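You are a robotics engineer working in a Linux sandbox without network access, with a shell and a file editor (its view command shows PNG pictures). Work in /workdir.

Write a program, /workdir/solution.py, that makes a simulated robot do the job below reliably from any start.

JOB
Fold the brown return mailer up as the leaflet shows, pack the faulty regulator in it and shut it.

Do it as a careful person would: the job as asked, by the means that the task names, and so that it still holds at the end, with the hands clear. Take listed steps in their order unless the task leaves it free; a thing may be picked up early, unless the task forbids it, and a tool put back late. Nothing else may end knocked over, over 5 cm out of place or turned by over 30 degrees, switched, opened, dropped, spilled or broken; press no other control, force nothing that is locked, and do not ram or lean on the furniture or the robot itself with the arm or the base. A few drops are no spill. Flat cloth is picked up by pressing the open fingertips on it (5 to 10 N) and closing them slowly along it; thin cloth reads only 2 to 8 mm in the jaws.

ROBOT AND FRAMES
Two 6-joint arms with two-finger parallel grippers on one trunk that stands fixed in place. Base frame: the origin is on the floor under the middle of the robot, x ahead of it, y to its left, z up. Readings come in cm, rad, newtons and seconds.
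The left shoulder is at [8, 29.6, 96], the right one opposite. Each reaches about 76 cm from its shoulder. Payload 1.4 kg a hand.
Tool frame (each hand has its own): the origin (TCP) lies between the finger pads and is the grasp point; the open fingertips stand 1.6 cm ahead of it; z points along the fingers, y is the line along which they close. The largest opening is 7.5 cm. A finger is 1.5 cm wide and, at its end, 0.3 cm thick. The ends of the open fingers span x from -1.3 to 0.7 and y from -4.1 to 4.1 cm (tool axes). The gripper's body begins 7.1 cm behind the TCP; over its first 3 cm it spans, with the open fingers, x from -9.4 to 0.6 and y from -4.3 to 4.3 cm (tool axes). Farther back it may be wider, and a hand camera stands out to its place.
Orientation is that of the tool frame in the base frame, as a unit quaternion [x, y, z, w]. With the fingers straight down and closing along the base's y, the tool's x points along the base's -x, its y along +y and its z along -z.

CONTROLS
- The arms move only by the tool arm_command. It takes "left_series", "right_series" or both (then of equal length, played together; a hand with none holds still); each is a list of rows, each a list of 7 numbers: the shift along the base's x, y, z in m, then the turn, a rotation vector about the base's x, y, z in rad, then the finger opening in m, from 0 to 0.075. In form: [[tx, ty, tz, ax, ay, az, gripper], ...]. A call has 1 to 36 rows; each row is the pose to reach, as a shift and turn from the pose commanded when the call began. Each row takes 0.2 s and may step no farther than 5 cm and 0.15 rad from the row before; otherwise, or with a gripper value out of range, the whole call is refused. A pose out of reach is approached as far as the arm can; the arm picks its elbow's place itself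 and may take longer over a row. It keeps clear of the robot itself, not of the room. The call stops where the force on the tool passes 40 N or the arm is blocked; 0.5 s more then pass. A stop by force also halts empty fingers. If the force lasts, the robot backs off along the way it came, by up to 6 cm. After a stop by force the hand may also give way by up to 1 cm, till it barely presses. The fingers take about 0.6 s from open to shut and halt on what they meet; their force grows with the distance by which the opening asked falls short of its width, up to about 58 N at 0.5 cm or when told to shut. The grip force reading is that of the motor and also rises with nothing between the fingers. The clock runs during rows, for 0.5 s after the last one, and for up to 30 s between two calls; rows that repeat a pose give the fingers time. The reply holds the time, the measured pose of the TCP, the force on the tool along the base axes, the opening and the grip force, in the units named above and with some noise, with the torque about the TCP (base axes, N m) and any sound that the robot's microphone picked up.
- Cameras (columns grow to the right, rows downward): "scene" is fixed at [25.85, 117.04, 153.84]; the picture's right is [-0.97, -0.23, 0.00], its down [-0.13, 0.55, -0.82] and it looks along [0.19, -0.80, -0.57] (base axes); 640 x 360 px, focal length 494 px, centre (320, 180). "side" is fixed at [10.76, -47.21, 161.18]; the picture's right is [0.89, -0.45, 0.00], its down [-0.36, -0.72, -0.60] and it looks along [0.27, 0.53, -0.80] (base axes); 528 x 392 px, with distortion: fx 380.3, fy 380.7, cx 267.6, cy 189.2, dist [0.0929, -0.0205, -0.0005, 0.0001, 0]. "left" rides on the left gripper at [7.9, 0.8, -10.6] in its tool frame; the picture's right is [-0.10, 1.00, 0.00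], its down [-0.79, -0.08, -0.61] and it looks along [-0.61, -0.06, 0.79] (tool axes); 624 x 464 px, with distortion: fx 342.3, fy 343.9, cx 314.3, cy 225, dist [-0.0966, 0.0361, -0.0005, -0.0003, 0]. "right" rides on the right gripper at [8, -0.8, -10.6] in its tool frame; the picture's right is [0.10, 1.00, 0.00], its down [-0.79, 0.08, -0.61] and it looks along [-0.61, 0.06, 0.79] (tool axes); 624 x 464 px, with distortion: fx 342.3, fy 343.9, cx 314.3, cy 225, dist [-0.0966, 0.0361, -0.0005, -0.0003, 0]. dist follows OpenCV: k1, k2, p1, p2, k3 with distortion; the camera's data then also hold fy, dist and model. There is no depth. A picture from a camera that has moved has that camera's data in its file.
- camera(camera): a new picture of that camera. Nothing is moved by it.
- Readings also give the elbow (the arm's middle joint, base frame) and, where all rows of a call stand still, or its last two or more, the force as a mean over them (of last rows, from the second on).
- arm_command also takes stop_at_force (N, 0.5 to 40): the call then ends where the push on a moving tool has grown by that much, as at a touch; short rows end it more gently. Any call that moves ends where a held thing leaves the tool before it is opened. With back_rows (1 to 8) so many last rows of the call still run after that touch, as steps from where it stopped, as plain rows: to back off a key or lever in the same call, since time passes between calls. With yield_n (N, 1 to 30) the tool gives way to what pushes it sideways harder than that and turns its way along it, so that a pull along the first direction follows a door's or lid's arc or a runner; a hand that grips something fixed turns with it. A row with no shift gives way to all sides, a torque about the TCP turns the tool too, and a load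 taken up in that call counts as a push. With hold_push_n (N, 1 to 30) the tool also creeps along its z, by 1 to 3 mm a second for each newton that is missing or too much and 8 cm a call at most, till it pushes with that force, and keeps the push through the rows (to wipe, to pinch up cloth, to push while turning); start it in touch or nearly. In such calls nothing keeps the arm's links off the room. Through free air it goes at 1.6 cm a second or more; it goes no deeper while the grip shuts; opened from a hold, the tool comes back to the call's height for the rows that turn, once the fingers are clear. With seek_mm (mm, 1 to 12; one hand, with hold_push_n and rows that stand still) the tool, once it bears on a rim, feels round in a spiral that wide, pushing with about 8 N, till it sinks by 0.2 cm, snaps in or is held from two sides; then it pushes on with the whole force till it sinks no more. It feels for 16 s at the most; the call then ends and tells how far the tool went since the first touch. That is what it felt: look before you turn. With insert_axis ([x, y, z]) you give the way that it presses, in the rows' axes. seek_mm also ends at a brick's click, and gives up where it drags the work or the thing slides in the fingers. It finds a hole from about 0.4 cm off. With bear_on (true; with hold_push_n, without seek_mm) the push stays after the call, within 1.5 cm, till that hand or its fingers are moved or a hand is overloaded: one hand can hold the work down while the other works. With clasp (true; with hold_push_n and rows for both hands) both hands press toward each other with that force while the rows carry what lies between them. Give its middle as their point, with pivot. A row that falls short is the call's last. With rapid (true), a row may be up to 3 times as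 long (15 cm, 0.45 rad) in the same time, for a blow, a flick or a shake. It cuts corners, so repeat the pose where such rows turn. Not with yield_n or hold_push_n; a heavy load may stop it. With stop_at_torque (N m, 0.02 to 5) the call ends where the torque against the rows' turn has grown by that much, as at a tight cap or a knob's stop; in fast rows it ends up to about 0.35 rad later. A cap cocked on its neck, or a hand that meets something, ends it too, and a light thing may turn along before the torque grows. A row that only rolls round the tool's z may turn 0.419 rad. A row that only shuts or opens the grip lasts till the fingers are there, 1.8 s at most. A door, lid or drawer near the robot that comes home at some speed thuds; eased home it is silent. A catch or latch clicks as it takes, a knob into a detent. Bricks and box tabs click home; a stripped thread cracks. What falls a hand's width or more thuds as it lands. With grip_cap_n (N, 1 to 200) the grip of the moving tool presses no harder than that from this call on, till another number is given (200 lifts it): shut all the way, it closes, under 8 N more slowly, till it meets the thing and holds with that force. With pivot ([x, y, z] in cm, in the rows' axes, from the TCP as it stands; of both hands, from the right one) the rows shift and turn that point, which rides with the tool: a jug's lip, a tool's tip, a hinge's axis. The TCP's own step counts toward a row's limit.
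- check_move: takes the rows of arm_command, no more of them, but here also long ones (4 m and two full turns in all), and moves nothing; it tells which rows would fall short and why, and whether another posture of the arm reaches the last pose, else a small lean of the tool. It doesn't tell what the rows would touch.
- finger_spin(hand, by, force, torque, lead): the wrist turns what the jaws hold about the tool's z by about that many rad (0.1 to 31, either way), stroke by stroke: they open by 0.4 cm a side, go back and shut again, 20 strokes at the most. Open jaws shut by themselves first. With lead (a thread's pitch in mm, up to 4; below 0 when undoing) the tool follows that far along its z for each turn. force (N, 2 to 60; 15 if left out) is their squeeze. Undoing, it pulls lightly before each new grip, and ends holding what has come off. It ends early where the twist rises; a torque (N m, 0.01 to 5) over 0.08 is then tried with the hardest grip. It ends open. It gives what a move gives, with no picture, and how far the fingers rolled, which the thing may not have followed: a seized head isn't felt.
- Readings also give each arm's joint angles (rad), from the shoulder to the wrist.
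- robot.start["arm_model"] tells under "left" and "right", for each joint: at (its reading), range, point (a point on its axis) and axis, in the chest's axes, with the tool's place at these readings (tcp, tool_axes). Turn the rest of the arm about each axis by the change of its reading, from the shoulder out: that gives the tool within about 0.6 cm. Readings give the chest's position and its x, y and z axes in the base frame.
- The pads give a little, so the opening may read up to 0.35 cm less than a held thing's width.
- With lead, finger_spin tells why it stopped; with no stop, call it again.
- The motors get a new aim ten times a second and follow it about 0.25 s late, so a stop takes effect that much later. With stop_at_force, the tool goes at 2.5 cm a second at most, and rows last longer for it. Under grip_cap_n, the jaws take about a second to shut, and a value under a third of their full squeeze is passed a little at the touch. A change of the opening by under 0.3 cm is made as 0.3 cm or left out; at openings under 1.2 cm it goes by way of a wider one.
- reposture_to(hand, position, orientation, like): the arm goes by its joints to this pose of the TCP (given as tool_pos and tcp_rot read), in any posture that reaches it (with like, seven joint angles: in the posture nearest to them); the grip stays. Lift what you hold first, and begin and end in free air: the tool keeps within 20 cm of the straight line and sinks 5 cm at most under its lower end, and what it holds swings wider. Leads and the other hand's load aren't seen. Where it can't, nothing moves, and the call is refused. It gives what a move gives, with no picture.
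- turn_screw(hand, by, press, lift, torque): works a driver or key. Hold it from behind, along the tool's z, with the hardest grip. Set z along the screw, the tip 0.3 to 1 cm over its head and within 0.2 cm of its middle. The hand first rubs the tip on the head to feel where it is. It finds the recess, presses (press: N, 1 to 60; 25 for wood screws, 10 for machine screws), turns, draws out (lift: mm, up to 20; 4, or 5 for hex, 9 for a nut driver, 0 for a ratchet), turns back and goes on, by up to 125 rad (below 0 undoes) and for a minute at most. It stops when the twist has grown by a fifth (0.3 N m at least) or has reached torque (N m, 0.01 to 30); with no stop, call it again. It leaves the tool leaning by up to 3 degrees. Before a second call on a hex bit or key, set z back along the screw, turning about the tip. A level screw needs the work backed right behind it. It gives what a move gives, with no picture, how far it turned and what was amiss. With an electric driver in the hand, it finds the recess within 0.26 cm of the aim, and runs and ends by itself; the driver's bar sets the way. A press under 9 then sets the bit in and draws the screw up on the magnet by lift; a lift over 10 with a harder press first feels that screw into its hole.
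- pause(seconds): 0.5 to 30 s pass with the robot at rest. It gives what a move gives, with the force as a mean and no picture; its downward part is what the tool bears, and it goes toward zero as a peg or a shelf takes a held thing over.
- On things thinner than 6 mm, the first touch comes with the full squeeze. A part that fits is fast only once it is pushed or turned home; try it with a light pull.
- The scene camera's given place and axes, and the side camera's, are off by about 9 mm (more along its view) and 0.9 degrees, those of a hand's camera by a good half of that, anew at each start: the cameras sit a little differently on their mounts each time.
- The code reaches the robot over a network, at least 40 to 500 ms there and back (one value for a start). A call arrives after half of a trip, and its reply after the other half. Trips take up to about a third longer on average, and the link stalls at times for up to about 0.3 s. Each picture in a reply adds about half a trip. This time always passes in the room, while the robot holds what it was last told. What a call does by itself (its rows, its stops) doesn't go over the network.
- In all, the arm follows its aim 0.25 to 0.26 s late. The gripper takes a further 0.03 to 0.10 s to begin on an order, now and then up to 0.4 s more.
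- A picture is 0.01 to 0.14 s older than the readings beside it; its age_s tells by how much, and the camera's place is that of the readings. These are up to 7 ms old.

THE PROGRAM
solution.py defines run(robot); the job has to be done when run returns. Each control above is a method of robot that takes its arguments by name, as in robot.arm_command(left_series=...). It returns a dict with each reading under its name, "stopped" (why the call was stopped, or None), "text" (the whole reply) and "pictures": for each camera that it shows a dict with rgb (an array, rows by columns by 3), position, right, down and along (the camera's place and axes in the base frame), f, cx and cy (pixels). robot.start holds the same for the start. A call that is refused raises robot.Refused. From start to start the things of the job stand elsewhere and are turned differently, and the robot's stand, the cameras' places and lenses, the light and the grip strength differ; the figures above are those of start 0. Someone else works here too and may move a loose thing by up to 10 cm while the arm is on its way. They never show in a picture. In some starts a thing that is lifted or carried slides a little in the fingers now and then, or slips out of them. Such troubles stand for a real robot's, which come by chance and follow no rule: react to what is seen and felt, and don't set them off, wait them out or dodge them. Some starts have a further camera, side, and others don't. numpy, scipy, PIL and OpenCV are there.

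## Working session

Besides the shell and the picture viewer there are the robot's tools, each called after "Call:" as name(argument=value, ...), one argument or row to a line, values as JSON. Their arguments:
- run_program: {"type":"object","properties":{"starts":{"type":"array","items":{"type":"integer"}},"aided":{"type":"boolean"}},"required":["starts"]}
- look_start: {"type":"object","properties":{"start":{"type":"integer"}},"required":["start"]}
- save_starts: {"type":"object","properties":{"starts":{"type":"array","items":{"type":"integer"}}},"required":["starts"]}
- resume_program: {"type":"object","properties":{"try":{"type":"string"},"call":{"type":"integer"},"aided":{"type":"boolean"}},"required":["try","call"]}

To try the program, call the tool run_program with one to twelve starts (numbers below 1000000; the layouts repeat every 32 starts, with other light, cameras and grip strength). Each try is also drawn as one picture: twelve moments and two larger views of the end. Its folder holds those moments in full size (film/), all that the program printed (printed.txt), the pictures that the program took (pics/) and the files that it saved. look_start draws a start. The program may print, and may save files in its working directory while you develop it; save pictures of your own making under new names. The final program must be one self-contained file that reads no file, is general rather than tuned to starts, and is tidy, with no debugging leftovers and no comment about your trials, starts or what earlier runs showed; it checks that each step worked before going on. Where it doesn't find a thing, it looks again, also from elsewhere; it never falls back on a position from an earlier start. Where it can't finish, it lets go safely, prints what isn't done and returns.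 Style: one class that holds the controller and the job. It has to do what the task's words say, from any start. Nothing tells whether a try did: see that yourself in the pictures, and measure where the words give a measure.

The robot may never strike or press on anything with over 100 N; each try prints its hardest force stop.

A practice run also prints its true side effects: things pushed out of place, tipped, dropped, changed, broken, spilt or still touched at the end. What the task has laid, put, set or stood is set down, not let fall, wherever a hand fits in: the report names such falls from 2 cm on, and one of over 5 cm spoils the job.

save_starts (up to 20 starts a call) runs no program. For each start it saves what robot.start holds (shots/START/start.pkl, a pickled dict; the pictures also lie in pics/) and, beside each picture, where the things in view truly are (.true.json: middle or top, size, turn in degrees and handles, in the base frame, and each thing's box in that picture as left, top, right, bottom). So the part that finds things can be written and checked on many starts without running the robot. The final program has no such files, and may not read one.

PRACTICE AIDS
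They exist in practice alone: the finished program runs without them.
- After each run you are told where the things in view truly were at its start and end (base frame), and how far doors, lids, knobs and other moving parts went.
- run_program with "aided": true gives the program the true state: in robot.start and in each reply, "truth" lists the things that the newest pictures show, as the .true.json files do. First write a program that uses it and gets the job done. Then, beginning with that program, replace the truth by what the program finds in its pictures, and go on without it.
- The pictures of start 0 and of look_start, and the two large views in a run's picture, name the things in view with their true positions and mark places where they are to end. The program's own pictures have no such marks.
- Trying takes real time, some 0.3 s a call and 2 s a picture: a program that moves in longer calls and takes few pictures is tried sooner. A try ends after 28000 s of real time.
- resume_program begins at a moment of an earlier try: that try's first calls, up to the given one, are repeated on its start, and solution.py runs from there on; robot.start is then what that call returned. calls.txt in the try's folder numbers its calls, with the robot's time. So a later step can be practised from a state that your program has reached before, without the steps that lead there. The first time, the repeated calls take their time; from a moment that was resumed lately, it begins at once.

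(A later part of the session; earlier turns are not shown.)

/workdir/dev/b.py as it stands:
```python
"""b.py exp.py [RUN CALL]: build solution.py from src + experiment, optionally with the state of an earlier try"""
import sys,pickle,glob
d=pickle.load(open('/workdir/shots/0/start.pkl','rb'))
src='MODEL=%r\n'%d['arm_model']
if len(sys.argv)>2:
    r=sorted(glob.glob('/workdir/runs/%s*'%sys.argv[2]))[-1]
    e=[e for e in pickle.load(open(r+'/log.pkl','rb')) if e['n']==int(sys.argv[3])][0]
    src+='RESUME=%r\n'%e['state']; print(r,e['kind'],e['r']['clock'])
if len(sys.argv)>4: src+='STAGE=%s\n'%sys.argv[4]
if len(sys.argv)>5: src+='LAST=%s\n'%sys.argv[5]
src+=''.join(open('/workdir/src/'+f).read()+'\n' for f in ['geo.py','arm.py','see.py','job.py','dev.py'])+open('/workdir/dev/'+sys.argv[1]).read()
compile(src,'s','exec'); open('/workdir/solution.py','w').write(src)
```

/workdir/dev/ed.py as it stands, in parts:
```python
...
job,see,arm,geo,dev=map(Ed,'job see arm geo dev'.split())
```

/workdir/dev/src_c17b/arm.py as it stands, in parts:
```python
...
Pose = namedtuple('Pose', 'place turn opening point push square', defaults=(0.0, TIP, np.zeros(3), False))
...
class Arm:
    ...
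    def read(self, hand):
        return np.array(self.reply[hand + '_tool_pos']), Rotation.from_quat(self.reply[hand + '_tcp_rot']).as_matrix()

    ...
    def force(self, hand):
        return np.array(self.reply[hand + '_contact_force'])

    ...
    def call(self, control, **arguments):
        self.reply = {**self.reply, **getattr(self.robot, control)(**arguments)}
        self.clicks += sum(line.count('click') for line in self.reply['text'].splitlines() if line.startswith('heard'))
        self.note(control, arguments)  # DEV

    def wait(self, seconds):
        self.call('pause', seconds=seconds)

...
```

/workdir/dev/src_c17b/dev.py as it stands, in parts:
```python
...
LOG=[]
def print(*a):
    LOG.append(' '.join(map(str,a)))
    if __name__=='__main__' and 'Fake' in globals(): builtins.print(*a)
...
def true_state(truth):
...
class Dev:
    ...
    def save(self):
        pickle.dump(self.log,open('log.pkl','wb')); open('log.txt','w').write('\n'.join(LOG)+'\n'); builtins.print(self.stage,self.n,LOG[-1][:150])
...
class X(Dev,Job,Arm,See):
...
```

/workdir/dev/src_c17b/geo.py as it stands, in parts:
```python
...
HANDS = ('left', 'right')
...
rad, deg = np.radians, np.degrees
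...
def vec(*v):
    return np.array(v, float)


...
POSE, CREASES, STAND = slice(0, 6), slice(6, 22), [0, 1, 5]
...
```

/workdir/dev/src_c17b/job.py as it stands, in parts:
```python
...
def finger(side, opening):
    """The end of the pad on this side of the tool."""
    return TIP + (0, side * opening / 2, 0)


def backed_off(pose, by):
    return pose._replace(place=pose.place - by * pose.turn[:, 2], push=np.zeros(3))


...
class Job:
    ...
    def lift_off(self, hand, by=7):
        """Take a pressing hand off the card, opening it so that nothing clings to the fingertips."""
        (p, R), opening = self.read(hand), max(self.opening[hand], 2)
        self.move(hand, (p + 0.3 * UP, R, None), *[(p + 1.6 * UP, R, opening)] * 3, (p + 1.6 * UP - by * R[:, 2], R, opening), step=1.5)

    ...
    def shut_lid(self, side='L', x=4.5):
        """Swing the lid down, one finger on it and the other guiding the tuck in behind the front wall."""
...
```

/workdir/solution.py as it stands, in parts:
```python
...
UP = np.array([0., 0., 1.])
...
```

```bash
cd /workdir && cat > dev/l2.py <<'EOF'
Dev.PEEK=False
X.withdraw=lambda s:None; X.back_stop=lambda s,side:None
FIRST=[1]
def travel(s,*a,**k):
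    if FIRST: FIRST.pop(); return
    Arm.travel(s,*a,**k)
X.travel=travel
def move(s,hand,*way,**k):
    if len(way)<20: return Arm.move(s,hand,*way,**k)
    for i in range(0,len(way),2):
        Arm.move(s,hand,*way[i:i+2],**k)
        s.call('camera',camera='scene'); p,a=true_state(s.truth)
        print(i+1,p[[0,1,3,4]],a.get('lid'),a.get('tuck'),a.get('back'),'w',s.reply['left_width'],s.reply['left_grip_force'],s.force('left'),s.read('left')[0]-s.aim['left'][0])
    raise SystemExit
X.move=move
def run(robot):
    c=X(robot)
    c.x[STAND]+=vec(-1.4,0.2,rad(0.5))
    c.aim={h:c.read(h) for h in HANDS}
    try: c.shut_lid()
    except SystemExit: pass
    finally: c.save()
EOF
python3 dev/b.py l2.py 136_start166 384 20
```

```text
/workdir/runs/136_start166 move 960.5
```

Call:
resume_program(
  try="132_start166",
  call=381,
  aided=true,
)

```text
start 166: the program ran to its end; ended at 981 s after 30 calls; force stops 0; side effects: rp mailer lid is still touched; picture: runs/139_start166/film.png
truly, at the start (base frame, cm): brown return mailer middle [41.0, 11.3, 74.1], turned -53.0 degrees; faulty regulator middle [44.3, -23.3, 76.0], turned 34.0 degrees; brown return mailer inside top [41.4, 11.6, 74.3], turned -53.0 degrees; regulator tray middle [43.9, -23.5, 74.7], turned 34.0 degrees; brown return mailer right front ear middle [41.5, -2.8, 74.1], turned to -0.0 degrees (shut 90.0, open 0.0); brown return mailer left front ear middle [27.6, 15.4, 74.1], turned to -0.0 degrees (shut 90.0, open 0.0); brown return mailer left outer wall middle [33.7, 20.8, 74.1], turned to -0.0 degrees (shut 90.0, open 0.0); brown return mailer left wall top middle [31.9, 23.2, 74.1], turned to 0.0 degrees (shut 90.0, open 0.0); brown return mailer left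 inner wall middle [30.1, 25.5, 74.1], turned to 0.0 degrees (shut 90.0, open 0.0); brown return mailer front wall middle [34.5, 6.3, 74.1], turned to 0.0 degrees (shut 90.0, open 0.0); brown return mailer right inner wall middle [51.9, -2.9, 74.1], turned to 0.0 degrees (shut 90.0, open 0.0); brown return mailer right wall top middle [50.2, -0.6, 74.1], turned to 0.0 degrees (shut 90.0, open 0.0); brown return mailer left back ear middle [40.6, 25.4, 74.1], turned to 0.0 degrees (shut 90.0, open 0.0); brown return mailer right outer wall middle [48.3, 1.8, 74.1], turned to -0.0 degrees (shut 90.0, open 0.0); brown return mailer back wall middle [47.6, 16.4, 74.1], turned to -0.0 degrees (shut 90.0, open 0.0); brown return mailer left lid wing middle [48.0, 29.4, 74.1], turned to 0.0 degrees (shut 90.0, open 0.0)
truly, at the end (base frame, cm): brown return mailer middle [40.8, 10.0, 74.1], turned -92.0 degrees; brown return mailer lid middle [40.8, 10.0, 79.2], turned to 91.0 degrees (shut 90.0, open 0.0); brown return mailer tuck flap middle [35.4, 10.1, 76.7], turned to 88.5 degrees (shut 90.0, open 0.0); brown return mailer front wall middle [35.1, 10.1, 76.8], turned to 89.0 degrees (shut 90.0, open 0.0); brown return mailer right wall top middle [40.5, 1.0, 79.4], turned to 92.6 degrees (shut 90.0, open 0.0); brown return mailer right lid wing middle [40.5, 1.9, 77.3], turned to 92.5 degrees (shut 90.0, open 0.0); brown return mailer back wall middle [46.3, 9.8, 76.8], turned to 91.4 degrees (shut 90.0, open 0.0); brown return mailer right inner wall middle [40.5, 1.3, 76.8], turned to 86.6 degrees (shut 90.0, open 0.0); brown return mailer right outer wall middle [40.5, 0.6, 76.8], turned to 89.5 degrees (shut 90.0, open 0.0); brown return mailer left lid wing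 middle [41.0, 18.1, 77.3], turned to 92.9 degrees (shut 90.0, open 0.0); brown return mailer left wall top middle [41.0, 19.0, 79.4], turned to 92.3 degrees (shut 90.0, open 0.0); brown return mailer left inner wall middle [41.0, 18.6, 76.8], turned to 86.9 degrees (shut 90.0, open 0.0); brown return mailer left outer wall middle [41.0, 19.3, 76.8], turned to 89.5 degrees (shut 90.0, open 0.0); regulator tray middle [43.9, -23.5, 74.7], turned 34.0 degrees; return mailer leaflet middle [79.2, 3.8, 87.3], turned -91.0 degrees
truly, parts that move: brown return mailer right front ear turns from 90 (shut) to 0 (open) degrees: -0 at the start, -0 to -0 on the way, -0 at the end; brown return mailer left front ear turns from 90 (shut) to 0 (open) degrees: -0 at the start, -0 to -0 on the way, -0 at the end; brown return mailer left outer wall turns from 90 (shut) to 0 (open) degrees: -0 at the start, -0 to 89.5 on the way, 89.5 at the end; brown return mailer left wall top turns from 90 (shut) to 0 (open) degrees: 0 at the start, 0 to 92.3 on the way, 92.3 at the end; brown return mailer left inner wall turns from 90 (shut) to 0 (open) degrees: 0 at the start, 0 to 86.9 on the way, 86.9 at the end; brown return mailer front wall turns from 90 (shut) to 0 (open) degrees: 0 at the start, 0 to 89.4 on the way, 89 at the end; brown return mailer right inner wall turns from 90 (shut) to 0 (open) degrees: 0 at the start, 0 to 86.6 on the way, 86.6 at the end; brown return mailer right wall top turns from 90 (shut) to 0 (open) degrees: 0 at the start, 0 to 92.6 on the way, 92.6 at the end
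20 414 27 [ 40.8   10.   -91.72   0.  ] 91.0 88.5 91.4 w 5.02 0.1 [-1.2  1.5 12.5] [ 1.38 -0.75  0.87]
```

```bash
cd /workdir && cp dev/final_132.py solution.py; r=$(ls runs | tail -1); cut -c1-170 runs/$r/log.txt
```

```text
#386 l (41.8 11.7 -86) err(0.2 1.6 3.1) topL 92 |  250/8 94%49 s6 
1 [ 41.6   10.1  -89.43   0.  ] 2.3 79.6 90.0 w 5.05 0.2 [ 6.8 -2.6  2.4] [-0.21  0.09 -0.08]
3 [ 41.6   10.1  -89.43   0.  ] 8.2 95.6 90.2 w 4.79 0.1 [ 6.2 -1.9  2.9] [-0.26  0.07 -0.08]
5 [ 41.6   10.1  -89.43   0.  ] 13.2 105.6 90.8 w 4.48 0.2 [ 6.  -1.7  3.1] [-0.22  0.07 -0.09]
7 [ 41.6   10.1  -89.43   0.  ] 15.5 114.3 91.3 w 4.18 0.6 [ 3.8 -2.8  4.1] [-0.24  0.1  -0.05]
9 [ 41.5   10.1  -89.43   0.  ] 19.6 126.3 91.5 w 3.65 1.3 [-5.5  3.8  3.3] [0.08 0.03 0.17]
11 [ 41.5   10.1  -89.43   0.  ] 29.0 128.5 91.5 w 3.69 1.9 [ 4.4 -1.2  4.3] [ 0.05 -0.01  0.22]
13 [ 41.5  10.1 -89.5   0. ] 39.0 130.7 91.5 w 3.65 1.8 [ 1.6 -2.7  2.7] [ 0.04 -0.05  0.18]
15 [ 41.4  10.1 -89.5   0. ] 46.9 135.7 91.5 w 3.31 1.7 [ 3.  -1.2  0.5] [ 0.29 -0.07  0.29]
17 [ 41.4  10.1 -89.5   0. ] 54.8 139.6 91.5 w 3.0 2.0 [-0.3  1.1  4.9] [ 0.34 -0.09  0.49]
19 [ 41.6   10.1  -88.85   0.  ] 64.3 135.3 91.4 w 3.34 3.4 [-5.   3.5  6.1] [ 0.44 -0.23  0.64]
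21 [ 40.9   10.   -91.15   0.  ] 67.4 104.0 91.5 w 5.05 2.1 [-2.1  2.1  2.3] [ 1.   -0.41  0.71]
23 [ 40.8  10.  -91.5   0. ] 79.5 98.3 91.5 w 5.02 1.3 [-2.   2.2  2.7] [ 1.05 -0.51  0.65]
25 [ 40.8   10.   -91.72   0.  ] 91.0 88.6 91.4 w 5.02 0.5 [-3.   1.3  7.3] [ 1.01 -0.64  0.52]
27 [ 40.8   10.   -91.72   0.  ] 91.0 88.5 91.4 w 5.02 0.1 [-1.2  1.5 12.5] [ 1.38 -0.75  0.87]
```

```bash
cd /workdir && for d in dev/src_c9b dev/src_c10 dev/src_c11 dev/src_c12 dev/src_c13 dev/src_c14; do echo $d $(stat -c %y $d/job.py | cut -c6-16); grep -A32 "def shut_lid" $d/job.py | grep -E "way \+?= \[pose|guided =|np.interp\(k" | cut -c1-170; done; for d in runs/0[6-9]* runs/1[01]*; do [ -f $d/log.txt ] && awk '/shutting the lid/{f=1} f' $d/log.txt | grep -E "not yet|Trouble" | head -1 | sed "s#^#$(basename $d) #"; done
```

```text
dev/src_c9b 12-26 21:35
            way = [pose(lid, tuck, 0, 1.5, 4), pose(lid, tuck, 0, 1.5), pose(lid + 3, 82, 0, 1.2), pose(lid + 6, 92, 0, 0.8)]
            way += [pose(a, np.interp(a, [6, 30, 55, 67, 74], [92, 102, 113, 113, 106]), np.interp(a, [0, 30, 67], [0, 5, 38]),
dev/src_c10 12-26 22:34
            way = [pose(lid, tuck, 0, 1.5, 4), pose(lid, tuck, 0, 1.5), pose(lid + 3, 82, 0, 1.2), pose(lid + 6, 92, 0, 0.8)]
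            way += [pose(a, np.interp(a, [6, 30, 55, 67, 74], [92, 102, 113, 113, 106]), np.interp(a, [0, 30, 67], [0, 5, 38]),
dev/src_c11 12-26 23:16
            lid, tuck, guided = self.angle('lid'), self.angle('tuck'), 124 + 3 * self.attempt
            way = [pose(lid, tuck, 1.5)]
            way += [pose(np.interp(k, [0, 9, 16], [lid, max(lid, 24), 57]), np.interp(k, [0, 3, 9, 14], [tuck, 92, 120, guided]),
                         np.interp(k, [0, 3, 9], [1.5, 0.8, 0])) for k in range(1, 17)]
            way += [pose(*step) for step in ((61, guided), (65, guided), (69, guided - 2, 0, 1), (72, 112, 0, 2))]
dev/src_c12 12-27 00:06
            lid, tuck, guided = self.angle('lid'), self.angle('tuck'), 124 + 3 * self.attempt
            way = [pose(lid, tuck, 1.5)]
            way += [pose(np.interp(k, [0, 9, 16], [lid, max(lid, 24), 57]), np.interp(k, [0, 3, 9, 14], [tuck, 92, 120, guided]),
                         np.interp(k, [0, 3, 9], [1.5, 0.8, 0])) for k in range(1, 17)]
            way += [pose(*step) for step in ((61, guided), (65, guided), (69, guided - 2, 0, 1), (72, 112, 0, 2))]
dev/src_c13 12-27 00:59
            lid, tuck, guided = self.angle('lid'), self.angle('tuck'), 124 + 3 * self.attempt
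            way = [pose(lid, tuck, 1.5)]
            way += [pose(np.interp(k, [0, 9, 16], [lid, max(lid, 24), 57]), np.interp(k, [0, 3, 9, 14], [tuck, 92, 120, guided]),
                         np.interp(k, [0, 3, 9], [1.5, 0.8, 0])) for k in range(1, 17)]
            way += [pose(*step) for step in ((61, guided), (65, guided), (69, guided - 2, 0, 1), (72, 112, 0, 2))]
dev/src_c14 12-27 03:29
            lid, tuck, guided = self.angle('lid'), self.angle('tuck'), 124 + 3 * self.attempt
            way = [pose(lid, tuck, 1.5)]
            way += [pose(np.interp(k, [0, 9, 16], [lid, max(lid, 24), 57]), np.interp(k, [0, 3, 9, 14], [tuck, 92, 120, guided]),
                         np.interp(k, [0, 3, 9], [1.5, 0.8, 0])) for k in range(1, 17)]
            way += [pose(*step) for step in ((61, guided), (65, guided), (69, guided - 2, 0, 1), (72, 112, 0, 2))]
```

```bash
cd /workdir && cat > dev/l3.tpl <<'EOF'
Dev.PEEK=False
X.withdraw=lambda s:None; X.back_stop=lambda s,side:None
FIRST=[1]
def travel(s,*a,**k):
    if FIRST: FIRST.pop(); return
    Arm.travel(s,*a,**k)
X.travel=travel
def show(s,t):
    s.call('camera',camera='scene'); p,a=true_state(s.truth)
    print(t,p[[0,1,3,4]],a.get('lid'),a.get('tuck'),'w',s.reply['left_width'],s.reply['left_grip_force'],s.force('left'))
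def move(s,hand,*way,**k):
    if len(way)<20: return Arm.move(s,hand,*way,**k)
    way=[(p+vec(*ERR),R,g) for p,R,g in way]
    for a,b in ((0,15),(15,18),(18,20),(20,22),(22,99)):
        Arm.move(s,hand,*way[a:b],**k); show(s,b-1)
    s.wait(5); s.lift_off('left'); show(s,'off')
    raise SystemExit
X.move=move
def run(robot):
    c=X(robot)
    c.x[STAND]+=vec(-1.4,0.2,rad(0.5))
    c.aim={h:c.read(h) for h in HANDS}
    try: c.shut_lid()
    except SystemExit: pass
    finally: c.save(); builtins.print(' | '.join(LOG[1:]))
EOF
cat > dev/l3.sh <<'EOF'
(echo "ERR=($1,0,$2)"; cat /workdir/dev/l3.tpl) > /workdir/dev/l3.py; python3 /workdir/dev/b.py l3.py 136_start166 384 20
EOF
bash dev/l3.sh 0.5 0.5
```

```text
/workdir/runs/136_start166 move 960.5
```

Call:
resume_program(
  try="132_start166",
  call=381,
  aided=true,
)

```text
start 166: the program ran to its end; ended at 984 s after 16 calls; force stops 0; side effects: none; picture: runs/140_start166/film.png
truly, at the start (base frame, cm): brown return mailer middle [41.0, 11.3, 74.1], turned -53.0 degrees; faulty regulator middle [44.3, -23.3, 76.0], turned 34.0 degrees; brown return mailer inside top [41.4, 11.6, 74.3], turned -53.0 degrees; regulator tray middle [43.9, -23.5, 74.7], turned 34.0 degrees; brown return mailer right front ear middle [41.5, -2.8, 74.1], turned to -0.0 degrees (shut 90.0, open 0.0); brown return mailer left front ear middle [27.6, 15.4, 74.1], turned to -0.0 degrees (shut 90.0, open 0.0); brown return mailer left outer wall middle [33.7, 20.8, 74.1], turned to -0.0 degrees (shut 90.0, open 0.0); brown return mailer left wall top middle [31.9, 23.2, 74.1], turned to 0.0 degrees (shut 90.0, open 0.0); brown return mailer left inner wall middle [30.1, 25.5, 74.1], turned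 to 0.0 degrees (shut 90.0, open 0.0); brown return mailer front wall middle [34.5, 6.3, 74.1], turned to 0.0 degrees (shut 90.0, open 0.0); brown return mailer right inner wall middle [51.9, -2.9, 74.1], turned to 0.0 degrees (shut 90.0, open 0.0); brown return mailer right wall top middle [50.2, -0.6, 74.1], turned to 0.0 degrees (shut 90.0, open 0.0); brown return mailer left back ear middle [40.6, 25.4, 74.1], turned to 0.0 degrees (shut 90.0, open 0.0); brown return mailer right outer wall middle [48.3, 1.8, 74.1], turned to -0.0 degrees (shut 90.0, open 0.0); brown return mailer back wall middle [47.6, 16.4, 74.1], turned to -0.0 degrees (shut 90.0, open 0.0); brown return mailer left lid wing middle [48.0, 29.4, 74.1], turned to 0.0 degrees (shut 90.0, open 0.0)
truly, at the end (base frame, cm): brown return mailer middle [40.7, 10.0, 74.1], turned -92.0 degrees; brown return mailer back wall middle [46.2, 9.8, 76.8], turned to 91.4 degrees (shut 90.0, open 0.0); brown return mailer right inner wall middle [40.4, 1.4, 76.8], turned to 86.6 degrees (shut 90.0, open 0.0); brown return mailer right lid wing middle [40.3, 1.9, 77.4], turned to 92.5 degrees (shut 90.0, open 0.0); brown return mailer right outer wall middle [40.3, 0.7, 76.8], turned to 89.5 degrees (shut 90.0, open 0.0); brown return mailer right wall top middle [40.3, 1.0, 79.4], turned to 92.6 degrees (shut 90.0, open 0.0); brown return mailer lid middle [40.7, 10.0, 79.3], turned to 90.0 degrees (shut 90.0, open 0.0); brown return mailer tuck flap middle [35.3, 10.2, 76.9], turned to 89.6 degrees (shut 90.0, open 0.0); brown return mailer front wall middle [35.0, 10.2, 76.8], turned to 89.0 degrees (shut 90.0, open 0.0); brown return mailer left wall top middle [41.0, 19.0, 79.4], turned to 92.3 degrees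 (shut 90.0, open 0.0); brown return mailer left lid wing middle [40.9, 18.1, 77.4], turned to 92.9 degrees (shut 90.0, open 0.0); brown return mailer left inner wall middle [40.9, 18.6, 76.8], turned to 87.0 degrees (shut 90.0, open 0.0); brown return mailer left outer wall middle [41.0, 19.4, 76.8], turned to 89.5 degrees (shut 90.0, open 0.0); regulator tray middle [43.9, -23.5, 74.7], turned 34.0 degrees; return mailer leaflet middle [79.2, 3.8, 87.3], turned -91.0 degrees
truly, parts that move: brown return mailer right front ear turns from 90 (shut) to 0 (open) degrees: -0 at the start, -0 to -0 on the way, -0 at the end; brown return mailer left front ear turns from 90 (shut) to 0 (open) degrees: -0 at the start, -0 to -0 on the way, -0 at the end; brown return mailer left outer wall turns from 90 (shut) to 0 (open) degrees: -0 at the start, -0 to 89.5 on the way, 89.5 at the end; brown return mailer left wall top turns from 90 (shut) to 0 (open) degrees: 0 at the start, 0 to 92.3 on the way, 92.3 at the end; brown return mailer left inner wall turns from 90 (shut) to 0 (open) degrees: 0 at the start, 0 to 87 on the way, 87 at the end; brown return mailer front wall turns from 90 (shut) to 0 (open) degrees: 0 at the start, 0 to 89.4 on the way, 89 at the end; brown return mailer right inner wall turns from 90 (shut) to 0 (open) degrees: 0 at the start, 0 to 86.6 on the way, 86.6 at the end; brown return mailer right wall top turns from 90 (shut) to 0 (open) degrees: 0 at the start, 0 to 92.6 on the way, 92.6 at the end
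20 400 off [ 40.7   10.   -91.72   0.  ] 90.0 89.6 w 5.02 0.1 [ 1.  -1.5 -2. ]
14 [ 41.5   10.1  -89.43   0.  ] 37.6 134.5 w 3.38 1.5 [ 1.9 -0.5  4.4] | 17 [ 41.5   10.1  -89.43   0.  ] 50.5 139.4 w 3.04 1.8 [0.7 0.1 4.6] | 19 [ 41.6   10.1  -89.43   0.  ] 57.7 139.4 w 3.46 4.2 [1.  0.4 4.9] | 21 [ 40.9    9.9  -91.15   0.  ] 60.2 112.0 w 5.05 2.7 [-0.7  4.1  2.4] |   #395 ['stopped in row 5 (left hand): the held thing left the tool; the commanded pose is now the measured one'] | 98 [ 40.7   10.   -91.72   0.  ] 89.8 89.7 w 5.02 0.3 [-0.1 -0.8  5.9] | off [ 40.7   10.   -91.72   0.  ] 90.0 89.6 w 5.02 0.1 [ 1.  -1.5 -2. ]
```

```bash
cd /workdir && bash dev/l3.sh -0.5 0.6
```

```text
/workdir/runs/136_start166 move 960.5
```

Call:
resume_program(
  try="132_start166",
  call=381,
  aided=true,
)

```text
start 166: the program ran to its end; ended at 983 s after 15 calls; force stops 0; side effects: none; picture: runs/141_start166/film.png
truly, at the start (base frame, cm): brown return mailer middle [41.0, 11.3, 74.1], turned -53.0 degrees; faulty regulator middle [44.3, -23.3, 76.0], turned 34.0 degrees; brown return mailer inside top [41.4, 11.6, 74.3], turned -53.0 degrees; regulator tray middle [43.9, -23.5, 74.7], turned 34.0 degrees; brown return mailer right front ear middle [41.5, -2.8, 74.1], turned to -0.0 degrees (shut 90.0, open 0.0); brown return mailer left front ear middle [27.6, 15.4, 74.1], turned to -0.0 degrees (shut 90.0, open 0.0); brown return mailer left outer wall middle [33.7, 20.8, 74.1], turned to -0.0 degrees (shut 90.0, open 0.0); brown return mailer left wall top middle [31.9, 23.2, 74.1], turned to 0.0 degrees (shut 90.0, open 0.0); brown return mailer left inner wall middle [30.1, 25.5, 74.1], turned to 0.0 degrees (shut 90.0, open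 0.0); brown return mailer front wall middle [34.5, 6.3, 74.1], turned to 0.0 degrees (shut 90.0, open 0.0); brown return mailer right inner wall middle [51.9, -2.9, 74.1], turned to 0.0 degrees (shut 90.0, open 0.0); brown return mailer right wall top middle [50.2, -0.6, 74.1], turned to 0.0 degrees (shut 90.0, open 0.0); brown return mailer left back ear middle [40.6, 25.4, 74.1], turned to 0.0 degrees (shut 90.0, open 0.0); brown return mailer right outer wall middle [48.3, 1.8, 74.1], turned to -0.0 degrees (shut 90.0, open 0.0); brown return mailer back wall middle [47.6, 16.4, 74.1], turned to -0.0 degrees (shut 90.0, open 0.0); brown return mailer left lid wing middle [48.0, 29.4, 74.1], turned to 0.0 degrees (shut 90.0, open 0.0)
truly, at the end (base frame, cm): brown return mailer middle [41.0, 10.0, 74.1], turned -91.0 degrees; brown return mailer back wall middle [46.6, 9.8, 76.8], turned to 91.4 degrees (shut 90.0, open 0.0); brown return mailer right lid wing middle [40.8, 1.9, 77.3], turned to 92.5 degrees (shut 90.0, open 0.0); brown return mailer right inner wall middle [40.8, 1.3, 76.8], turned to 86.6 degrees (shut 90.0, open 0.0); brown return mailer right outer wall middle [40.8, 0.6, 76.8], turned to 89.5 degrees (shut 90.0, open 0.0); brown return mailer right wall top middle [40.8, 1.0, 79.4], turned to 92.6 degrees (shut 90.0, open 0.0); brown return mailer lid middle [41.1, 10.0, 79.2], turned to 91.0 degrees (shut 90.0, open 0.0); brown return mailer front wall middle [35.3, 10.1, 76.8], turned to 89.0 degrees (shut 90.0, open 0.0); brown return mailer tuck flap middle [35.6, 10.1, 76.7], turned to 88.6 degrees (shut 90.0, open 0.0); brown return mailer left wall top middle [41.2, 19.0, 79.4], turned to 92.3 degrees (shut 90.0, open 0.0); brown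 return mailer left lid wing middle [41.2, 18.1, 77.3], turned to 92.9 degrees (shut 90.0, open 0.0); brown return mailer left inner wall middle [41.2, 18.6, 76.8], turned to 86.9 degrees (shut 90.0, open 0.0); brown return mailer left outer wall middle [41.3, 19.3, 76.8], turned to 89.5 degrees (shut 90.0, open 0.0); regulator tray middle [43.9, -23.5, 74.7], turned 34.0 degrees; return mailer leaflet middle [79.2, 3.8, 87.3], turned -91.0 degrees
truly, parts that move: brown return mailer right front ear turns from 90 (shut) to 0 (open) degrees: -0 at the start, -0 to -0 on the way, -0 at the end; brown return mailer left front ear turns from 90 (shut) to 0 (open) degrees: -0 at the start, -0 to -0 on the way, -0 at the end; brown return mailer left outer wall turns from 90 (shut) to 0 (open) degrees: -0 at the start, -0 to 89.5 on the way, 89.5 at the end; brown return mailer left wall top turns from 90 (shut) to 0 (open) degrees: 0 at the start, 0 to 92.3 on the way, 92.3 at the end; brown return mailer left inner wall turns from 90 (shut) to 0 (open) degrees: 0 at the start, 0 to 86.9 on the way, 86.9 at the end; brown return mailer front wall turns from 90 (shut) to 0 (open) degrees: 0 at the start, 0 to 89.4 on the way, 89 at the end; brown return mailer right inner wall turns from 90 (shut) to 0 (open) degrees: 0 at the start, 0 to 86.6 on the way, 86.6 at the end; brown return mailer right wall top turns from 90 (shut) to 0 (open) degrees: 0 at the start, 0 to 92.6 on the way, 92.6 at the end
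20 399 off [ 41.    10.   -91.15   0.  ] 91.0 88.6 w 5.02 0.1 [ 1.1 -1.8 -2.6]
14 [ 41.5   10.1  -89.43   0.  ] 44.6 123.0 w 3.38 2.2 [ 4.3 -2.3  1. ] | 17 [ 41.5   10.1  -89.43   0.  ] 56.0 128.0 w 3.04 2.0 [1.2 0.7 4.1] | 19 [ 41.6   10.1  -89.43   0.  ] 65.0 124.2 w 3.27 2.9 [-1.1  0.   6.1] | 21 [ 41.1   10.   -91.15   0.  ] 66.2 102.7 w 5.02 0.9 [-0.3  3.9  1.6] | 98 [ 41.    10.   -91.15   0.  ] 90.9 88.6 w 5.02 1.1 [ 1.3 -1.3  3.1] | off [ 41.    10.   -91.15   0.  ] 91.0 88.6 w 5.02 0.1 [ 1.1 -1.8 -2.6]
```

```bash
cd /workdir && cp dev/final_132.py solution.py
```

```text
(no output)
```

```bash
cd /workdir && bash dev/l3.sh 0.5 -0.7
```

```text
/workdir/runs/136_start166 move 960.5
```

Call:
resume_program(
  try="132_start166",
  call=381,
  aided=true,
)

```text
start 166: the program ran to its end; ended at 987 s after 18 calls; force stops 0; side effects: rp mailer flap is still touched; picture: runs/142_start166/film.png
truly, at the start (base frame, cm): brown return mailer middle [41.0, 11.3, 74.1], turned -53.0 degrees; faulty regulator middle [44.3, -23.3, 76.0], turned 34.0 degrees; brown return mailer inside top [41.4, 11.6, 74.3], turned -53.0 degrees; regulator tray middle [43.9, -23.5, 74.7], turned 34.0 degrees; brown return mailer right front ear middle [41.5, -2.8, 74.1], turned to -0.0 degrees (shut 90.0, open 0.0); brown return mailer left front ear middle [27.6, 15.4, 74.1], turned to -0.0 degrees (shut 90.0, open 0.0); brown return mailer left outer wall middle [33.7, 20.8, 74.1], turned to -0.0 degrees (shut 90.0, open 0.0); brown return mailer left wall top middle [31.9, 23.2, 74.1], turned to 0.0 degrees (shut 90.0, open 0.0); brown return mailer left inner wall middle [30.1, 25.5, 74.1], turned to 0.0 degrees (shut 90.0, open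 0.0); brown return mailer front wall middle [34.5, 6.3, 74.1], turned to 0.0 degrees (shut 90.0, open 0.0); brown return mailer right inner wall middle [51.9, -2.9, 74.1], turned to 0.0 degrees (shut 90.0, open 0.0); brown return mailer right wall top middle [50.2, -0.6, 74.1], turned to 0.0 degrees (shut 90.0, open 0.0); brown return mailer left back ear middle [40.6, 25.4, 74.1], turned to 0.0 degrees (shut 90.0, open 0.0); brown return mailer right outer wall middle [48.3, 1.8, 74.1], turned to -0.0 degrees (shut 90.0, open 0.0); brown return mailer back wall middle [47.6, 16.4, 74.1], turned to -0.0 degrees (shut 90.0, open 0.0); brown return mailer left lid wing middle [48.0, 29.4, 74.1], turned to 0.0 degrees (shut 90.0, open 0.0)
truly, at the end (base frame, cm): brown return mailer middle [39.7, 10.5, 74.2], turned -92.0 degrees; faulty regulator middle [42.6, 10.5, 75.9], turned 85.0 degrees; brown return mailer inside top [40.1, 10.5, 74.3], turned -92.0 degrees; brown return mailer tuck flap middle [40.1, 10.5, 89.8], turned to 78.6 degrees (shut 90.0, open 0.0); brown return mailer lid middle [43.9, 10.3, 84.7], turned to 16.3 degrees (shut 90.0, open 0.0); brown return mailer right lid wing middle [41.7, 2.3, 84.3], turned to 92.4 degrees (shut 90.0, open 0.0); brown return mailer back wall middle [45.4, 10.3, 76.8], turned to 89.6 degrees (shut 90.0, open 0.0); brown return mailer right inner wall middle [39.4, 1.8, 76.8], turned to 86.7 degrees (shut 90.0, open 0.0); brown return mailer right outer wall middle [39.4, 1.1, 76.8], turned to 89.5 degrees (shut 90.0, open 0.0); brown return mailer right wall top middle [39.4, 1.5, 79.4], turned to 92.6 degrees (shut 90.0, open 0.0); brown return mailer left lid wing middle [42.3, 18.5, 84.3], turned to 92.8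 degrees (shut 90.0, open 0.0); brown return mailer front wall middle [34.0, 10.7, 76.8], turned to 89.5 degrees (shut 90.0, open 0.0); brown return mailer left wall top middle [40.1, 19.5, 79.4], turned to 92.3 degrees (shut 90.0, open 0.0); brown return mailer left inner wall middle [40.0, 19.1, 76.8], turned to 87.0 degrees (shut 90.0, open 0.0); brown return mailer left back ear middle [43.2, 19.4, 76.7], turned to 89.5 degrees (shut 90.0, open 0.0); brown return mailer left outer wall middle [40.1, 19.8, 76.8], turned to 89.5 degrees (shut 90.0, open 0.0)
truly, parts that move: brown return mailer right front ear turns from 90 (shut) to 0 (open) degrees: -0 at the start, -0 to -0 on the way, -0 at the end; brown return mailer left front ear turns from 90 (shut) to 0 (open) degrees: -0 at the start, -0 to -0 on the way, -0 at the end; brown return mailer left outer wall turns from 90 (shut) to 0 (open) degrees: -0 at the start, -0 to 89.5 on the way, 89.5 at the end; brown return mailer left wall top turns from 90 (shut) to 0 (open) degrees: 0 at the start, 0 to 92.3 on the way, 92.3 at the end; brown return mailer left inner wall turns from 90 (shut) to 0 (open) degrees: 0 at the start, 0 to 87 on the way, 87 at the end; brown return mailer front wall turns from 90 (shut) to 0 (open) degrees: 0 at the start, 0 to 89.5 on the way, 89.5 at the end; brown return mailer right inner wall turns from 90 (shut) to 0 (open) degrees: 0 at the start, 0 to 86.7 on the way, 86.7 at the end; brown return mailer right wall top turns from 90 (shut) to 0 (open) degrees: 0 at the start, 0 to 92.6 on the way, 92.6 at the end
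20 402 off [ 39.7   10.5  -92.29   0.  ] 16.3 78.6 w 4.98 0.7 [ 0.9 -2.7 -2.4]
  #387 ['stopped in row 27 (left hand): the held thing left the tool; the commanded pose is now the measured one'] | 14 [ 41.    9.9 -90.    0. ] 25.3 138.0 w 3.38 6.0 [ 3.8 -1.6  4.7] |   #390 ['stopped in row 4 (left hand): the held thing left the tool; the commanded pose is now the measured one'] | 17 [ 40.4   9.8 -90.    0. ] 37.9 142.6 w 3.12 6.3 [1.6 0.  6.9] | 19 [ 40.4   9.8 -90.    0. ] 44.9 139.3 w 3.46 4.4 [1.1 2.  5.2] | 21 [ 40.4   9.8 -90.    0. ] 37.4 114.0 w 5.13 7.8 [-0.9  3.9 10.9] | 98 [ 40.7   9.8 -90.   18. ] 50.8 126.9 w 5.09 7.1 [-2.7  4.9 31.8] |   #400 ['stopped in row 12 (left hand): the held thing left the tool; the commanded pose is now the measured one'] | off [ 39.7   10.5  -92.29   0.  ] 16.3 78.6 w 4.98 0.7 [ 0.9 -2.7 -2.4]
```

```bash
cd /workdir && cp dev/final_132.py solution.py
```

```text
(no output)
```

```bash
cd /workdir && python3 - <<'EOF'
exec(open('/workdir/dev/ed.py').read())
job("""            return Pose(front, turn, opening, finger(s, opening), -force * UP)

        def on_lid""","""            return backed_off(Pose(front, turn, opening, finger(s, opening), -force * UP), 0.3)

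        def on_lid""")
EOF
sed -n 12,27p src/job.py; bash dev/l3.sh -0.6 0.7
```

```text
def finger(side, opening):
    """The end of the pad on this side of the tool."""
    return TIP + (0, side * opening / 2, 0)


def backed_off(pose, by):
    return pose._replace(place=pose.place - by * pose.turn[:, 2], push=np.zeros(3))


def shifted(pose, *by):
    return pose._replace(place=pose.place + by)


def change_of(begin, end):
/workdir/runs/136_start166 move 960.5
```

Call:
resume_program(
  try="132_start166",
  call=381,
  aided=true,
)

```text
start 166: the program ran to its end; ended at 983 s after 15 calls; force stops 0; side effects: none; picture: runs/143_start166/film.png
truly, at the start (base frame, cm): brown return mailer middle [41.0, 11.3, 74.1], turned -53.0 degrees; faulty regulator middle [44.3, -23.3, 76.0], turned 34.0 degrees; brown return mailer inside top [41.4, 11.6, 74.3], turned -53.0 degrees; regulator tray middle [43.9, -23.5, 74.7], turned 34.0 degrees; brown return mailer right front ear middle [41.5, -2.8, 74.1], turned to -0.0 degrees (shut 90.0, open 0.0); brown return mailer left front ear middle [27.6, 15.4, 74.1], turned to -0.0 degrees (shut 90.0, open 0.0); brown return mailer left outer wall middle [33.7, 20.8, 74.1], turned to -0.0 degrees (shut 90.0, open 0.0); brown return mailer left wall top middle [31.9, 23.2, 74.1], turned to 0.0 degrees (shut 90.0, open 0.0); brown return mailer left inner wall middle [30.1, 25.5, 74.1], turned to 0.0 degrees (shut 90.0, open 0.0); brown return mailer front wall middle [34.5, 6.3, 74.1], turned to 0.0 degrees (shut 90.0, open 0.0); brown return mailer right inner wall middle [51.9, -2.9, 74.1], turned to 0.0 degrees (shut 90.0, open 0.0); brown return mailer right wall top middle [50.2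, -0.6, 74.1], turned to 0.0 degrees (shut 90.0, open 0.0); brown return mailer left back ear middle [40.6, 25.4, 74.1], turned to 0.0 degrees (shut 90.0, open 0.0); brown return mailer right outer wall middle [48.3, 1.8, 74.1], turned to -0.0 degrees (shut 90.0, open 0.0); brown return mailer back wall middle [47.6, 16.4, 74.1], turned to -0.0 degrees (shut 90.0, open 0.0); brown return mailer left lid wing middle [48.0, 29.4, 74.1], turned to 0.0 degrees (shut 90.0, open 0.0)
truly, at the end (base frame, cm): brown return mailer middle [41.2, 10.1, 74.1], turned -91.0 degrees; faulty regulator middle [41.4, 10.2, 75.9], turned 89.0 degrees; brown return mailer tuck flap middle [35.7, 10.2, 85.2], turned to 56.5 degrees (shut 90.0, open 0.0); brown return mailer back wall middle [46.8, 10.0, 76.8], turned to 91.3 degrees (shut 90.0, open 0.0); brown return mailer right inner wall middle [41.1, 1.5, 76.8], turned to 86.7 degrees (shut 90.0, open 0.0); brown return mailer right outer wall middle [41.1, 0.7, 76.8], turned to 89.5 degrees (shut 90.0, open 0.0); brown return mailer right wall top middle [41.1, 1.1, 79.4], turned to 92.5 degrees (shut 90.0, open 0.0); brown return mailer lid middle [42.3, 10.1, 82.7], turned to 52.2 degrees (shut 90.0, open 0.0); brown return mailer right lid wing middle [41.0, 2.0, 81.3], turned to 92.5 degrees (shut 90.0, open 0.0); brown return mailer front wall middle [35.6, 10.2, 76.8], turned to 90.8 degrees (shut 90.0, open 0.0); brown return mailer left lid wing middle [41.2, 18.2, 81.3], turned to 92.9 degrees (shut 90.0, open 0.0); brown return mailer left wall top middle [41.3, 19.1, 79.4], turned to 92.2 degrees (shut 90.0, open 0.0); brown return mailer left outer wall middle [41.3, 19.4, 76.8], turned to 89.5 degrees (shut 90.0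, open 0.0); regulator tray middle [43.9, -23.5, 74.7], turned 34.0 degrees; return mailer leaflet middle [79.2, 3.8, 87.3], turned -91.0 degrees
truly, parts that move: brown return mailer right front ear turns from 90 (shut) to 0 (open) degrees: -0 at the start, -0 to -0 on the way, -0 at the end; brown return mailer left front ear turns from 90 (shut) to 0 (open) degrees: -0 at the start, -0 to -0 on the way, -0 at the end; brown return mailer left outer wall turns from 90 (shut) to 0 (open) degrees: -0 at the start, -0 to 89.5 on the way, 89.5 at the end; brown return mailer left wall top turns from 90 (shut) to 0 (open) degrees: 0 at the start, 0 to 92.3 on the way, 92.2 at the end; brown return mailer left inner wall turns from 90 (shut) to 0 (open) degrees: 0 at the start, 0 to 87 on the way, 87 at the end; brown return mailer front wall turns from 90 (shut) to 0 (open) degrees: 0 at the start, 0 to 91.5 on the way, 90.8 at the end; brown return mailer right inner wall turns from 90 (shut) to 0 (open) degrees: 0 at the start, 0 to 86.7 on the way, 86.7 at the end; brown return mailer right wall top turns from 90 (shut) to 0 (open) degrees: 0 at the start, 0 to 92.6 on the way, 92.5 at the end
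20 399 off [ 41.2   10.1  -90.57   0.  ] 52.2 56.5 w 5.02 0.1 [-0.7 -0.8 -2.6]
14 [ 41.5   10.1  -89.43   0.  ] 43.8 118.1 w 3.38 1.7 [ 2.5 -1.6  2.4] | 17 [ 41.5   10.1  -89.43   0.  ] 55.5 122.3 w 3.0 3.4 [-1.4  2.4  2.1] | 19 [ 41.6   10.1  -88.85   0.  ] 63.9 116.7 w 3.34 2.5 [-2.6  1.2  6.1] | 21 [ 41.4  10.1 -90.    0. ] 68.1 76.0 w 5.02 1.5 [-2.1  2.6  1.1] | 98 [ 41.3  10.1 -90.    0. ] 86.0 50.6 w 5.02 0.0 [-2.6  0.7 13.9] | off [ 41.2   10.1  -90.57   0.  ] 52.2 56.5 w 5.02 0.1 [-0.7 -0.8 -2.6]
```

```bash
cd /workdir && bash dev/l3.sh 0.35 -0.5
```

```text
/workdir/runs/136_start166 move 960.5
```

Call:
resume_program(
  try="132_start166",
  call=381,
  aided=true,
)

```text
start 166: the program ran to its end; ended at 985 s after 17 calls; force stops 0; side effects: none; picture: runs/144_start166/film.png
truly, at the start (base frame, cm): brown return mailer middle [41.0, 11.3, 74.1], turned -53.0 degrees; faulty regulator middle [44.3, -23.3, 76.0], turned 34.0 degrees; brown return mailer inside top [41.4, 11.6, 74.3], turned -53.0 degrees; regulator tray middle [43.9, -23.5, 74.7], turned 34.0 degrees; brown return mailer right front ear middle [41.5, -2.8, 74.1], turned to -0.0 degrees (shut 90.0, open 0.0); brown return mailer left front ear middle [27.6, 15.4, 74.1], turned to -0.0 degrees (shut 90.0, open 0.0); brown return mailer left outer wall middle [33.7, 20.8, 74.1], turned to -0.0 degrees (shut 90.0, open 0.0); brown return mailer left wall top middle [31.9, 23.2, 74.1], turned to 0.0 degrees (shut 90.0, open 0.0); brown return mailer left inner wall middle [30.1, 25.5, 74.1], turned to 0.0 degrees (shut 90.0, open 0.0); brown return mailer front wall middle [34.5, 6.3, 74.1], turned to 0.0 degrees (shut 90.0, open 0.0); brown return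 mailer right inner wall middle [51.9, -2.9, 74.1], turned to 0.0 degrees (shut 90.0, open 0.0); brown return mailer right wall top middle [50.2, -0.6, 74.1], turned to 0.0 degrees (shut 90.0, open 0.0); brown return mailer left back ear middle [40.6, 25.4, 74.1], turned to 0.0 degrees (shut 90.0, open 0.0); brown return mailer right outer wall middle [48.3, 1.8, 74.1], turned to -0.0 degrees (shut 90.0, open 0.0); brown return mailer back wall middle [47.6, 16.4, 74.1], turned to -0.0 degrees (shut 90.0, open 0.0); brown return mailer left lid wing middle [48.0, 29.4, 74.1], turned to 0.0 degrees (shut 90.0, open 0.0)
truly, at the end (base frame, cm): brown return mailer middle [41.1, 10.4, 74.1], turned -92.0 degrees; brown return mailer tuck flap middle [36.7, 10.6, 84.8], turned to 82.3 degrees (shut 90.0, open 0.0); brown return mailer back wall middle [46.8, 10.2, 76.8], turned to 89.2 degrees (shut 90.0, open 0.0); brown return mailer lid middle [42.6, 10.4, 82.9], turned to 51.4 degrees (shut 90.0, open 0.0); brown return mailer right inner wall middle [40.8, 1.8, 76.8], turned to 86.7 degrees (shut 90.0, open 0.0); brown return mailer right outer wall middle [40.8, 1.1, 76.8], turned to 89.5 degrees (shut 90.0, open 0.0); brown return mailer right wall top middle [40.8, 1.4, 79.4], turned to 92.5 degrees (shut 90.0, open 0.0); brown return mailer right lid wing middle [41.0, 2.3, 81.5], turned to 92.5 degrees (shut 90.0, open 0.0); brown return mailer front wall middle [35.4, 10.6, 76.8], turned to 89.4 degrees (shut 90.0, open 0.0); brown return mailer left lid wing middle [41.6, 18.5, 81.5], turned to 92.9 degrees (shut 90.0, open 0.0); brown return mailer left wall top middle [41.4, 19.5, 79.4], turned to 92.2 degrees (shut 90.0, open 0.0); brown return mailer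 left outer wall middle [41.4, 19.8, 76.8], turned to 89.5 degrees (shut 90.0, open 0.0); regulator tray middle [43.9, -23.5, 74.7], turned 34.0 degrees; return mailer leaflet middle [79.2, 3.8, 87.3], turned -91.0 degrees
truly, parts that move: brown return mailer right front ear turns from 90 (shut) to 0 (open) degrees: -0 at the start, -0 to -0 on the way, -0 at the end; brown return mailer left front ear turns from 90 (shut) to 0 (open) degrees: -0 at the start, -0 to -0 on the way, -0 at the end; brown return mailer left outer wall turns from 90 (shut) to 0 (open) degrees: -0 at the start, -0 to 89.5 on the way, 89.5 at the end; brown return mailer left wall top turns from 90 (shut) to 0 (open) degrees: 0 at the start, 0 to 92.3 on the way, 92.2 at the end; brown return mailer left inner wall turns from 90 (shut) to 0 (open) degrees: 0 at the start, 0 to 87 on the way, 87 at the end; brown return mailer front wall turns from 90 (shut) to 0 (open) degrees: 0 at the start, 0 to 89.5 on the way, 89.4 at the end; brown return mailer right inner wall turns from 90 (shut) to 0 (open) degrees: 0 at the start, 0 to 86.7 on the way, 86.7 at the end; brown return mailer right wall top turns from 90 (shut) to 0 (open) degrees: 0 at the start, 0 to 92.6 on the way, 92.5 at the end
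20 401 off [ 41.1   10.4  -91.72   0.  ] 51.4 82.3 w 5.02 0.1 [ 5.  -3.1 -0.1]
  #387 ['stopped in row 26 (left hand): the held thing left the tool; the commanded pose is now the measured one'] | 14 [ 41.4  10.1 -89.5   0. ] 32.4 139.1 w 3.38 4.6 [ 3.8 -1.6  4.1] | 17 [ 41.2  10.1 -89.5   0. ] 46.4 140.9 w 3.27 4.6 [1.3 1.5 6.5] | 19 [ 40.9  10.1 -90.    0. ] 51.6 140.3 w 3.5 3.9 [-0.7  1.6  6.8] | 21 [ 41.   10.1 -89.5   0. ] 44.8 116.8 w 5.21 8.8 [-1.3  3.4 11.6] | 98 [ 40.9  10.  -91.   17. ] 85.1 128.9 w 5.09 15.8 [-7.6  5.5 32.5] |   #399 ['stopped in row 12 (left hand): the held thing left the tool; the commanded pose is now the measured one'] | off [ 41.1   10.4  -91.72   0.  ] 51.4 82.3 w 5.02 0.1 [ 5.  -3.1 -0.1]
```

```bash
cd /workdir && cp dev/final_132.py solution.py
```

```text
(no output)
```

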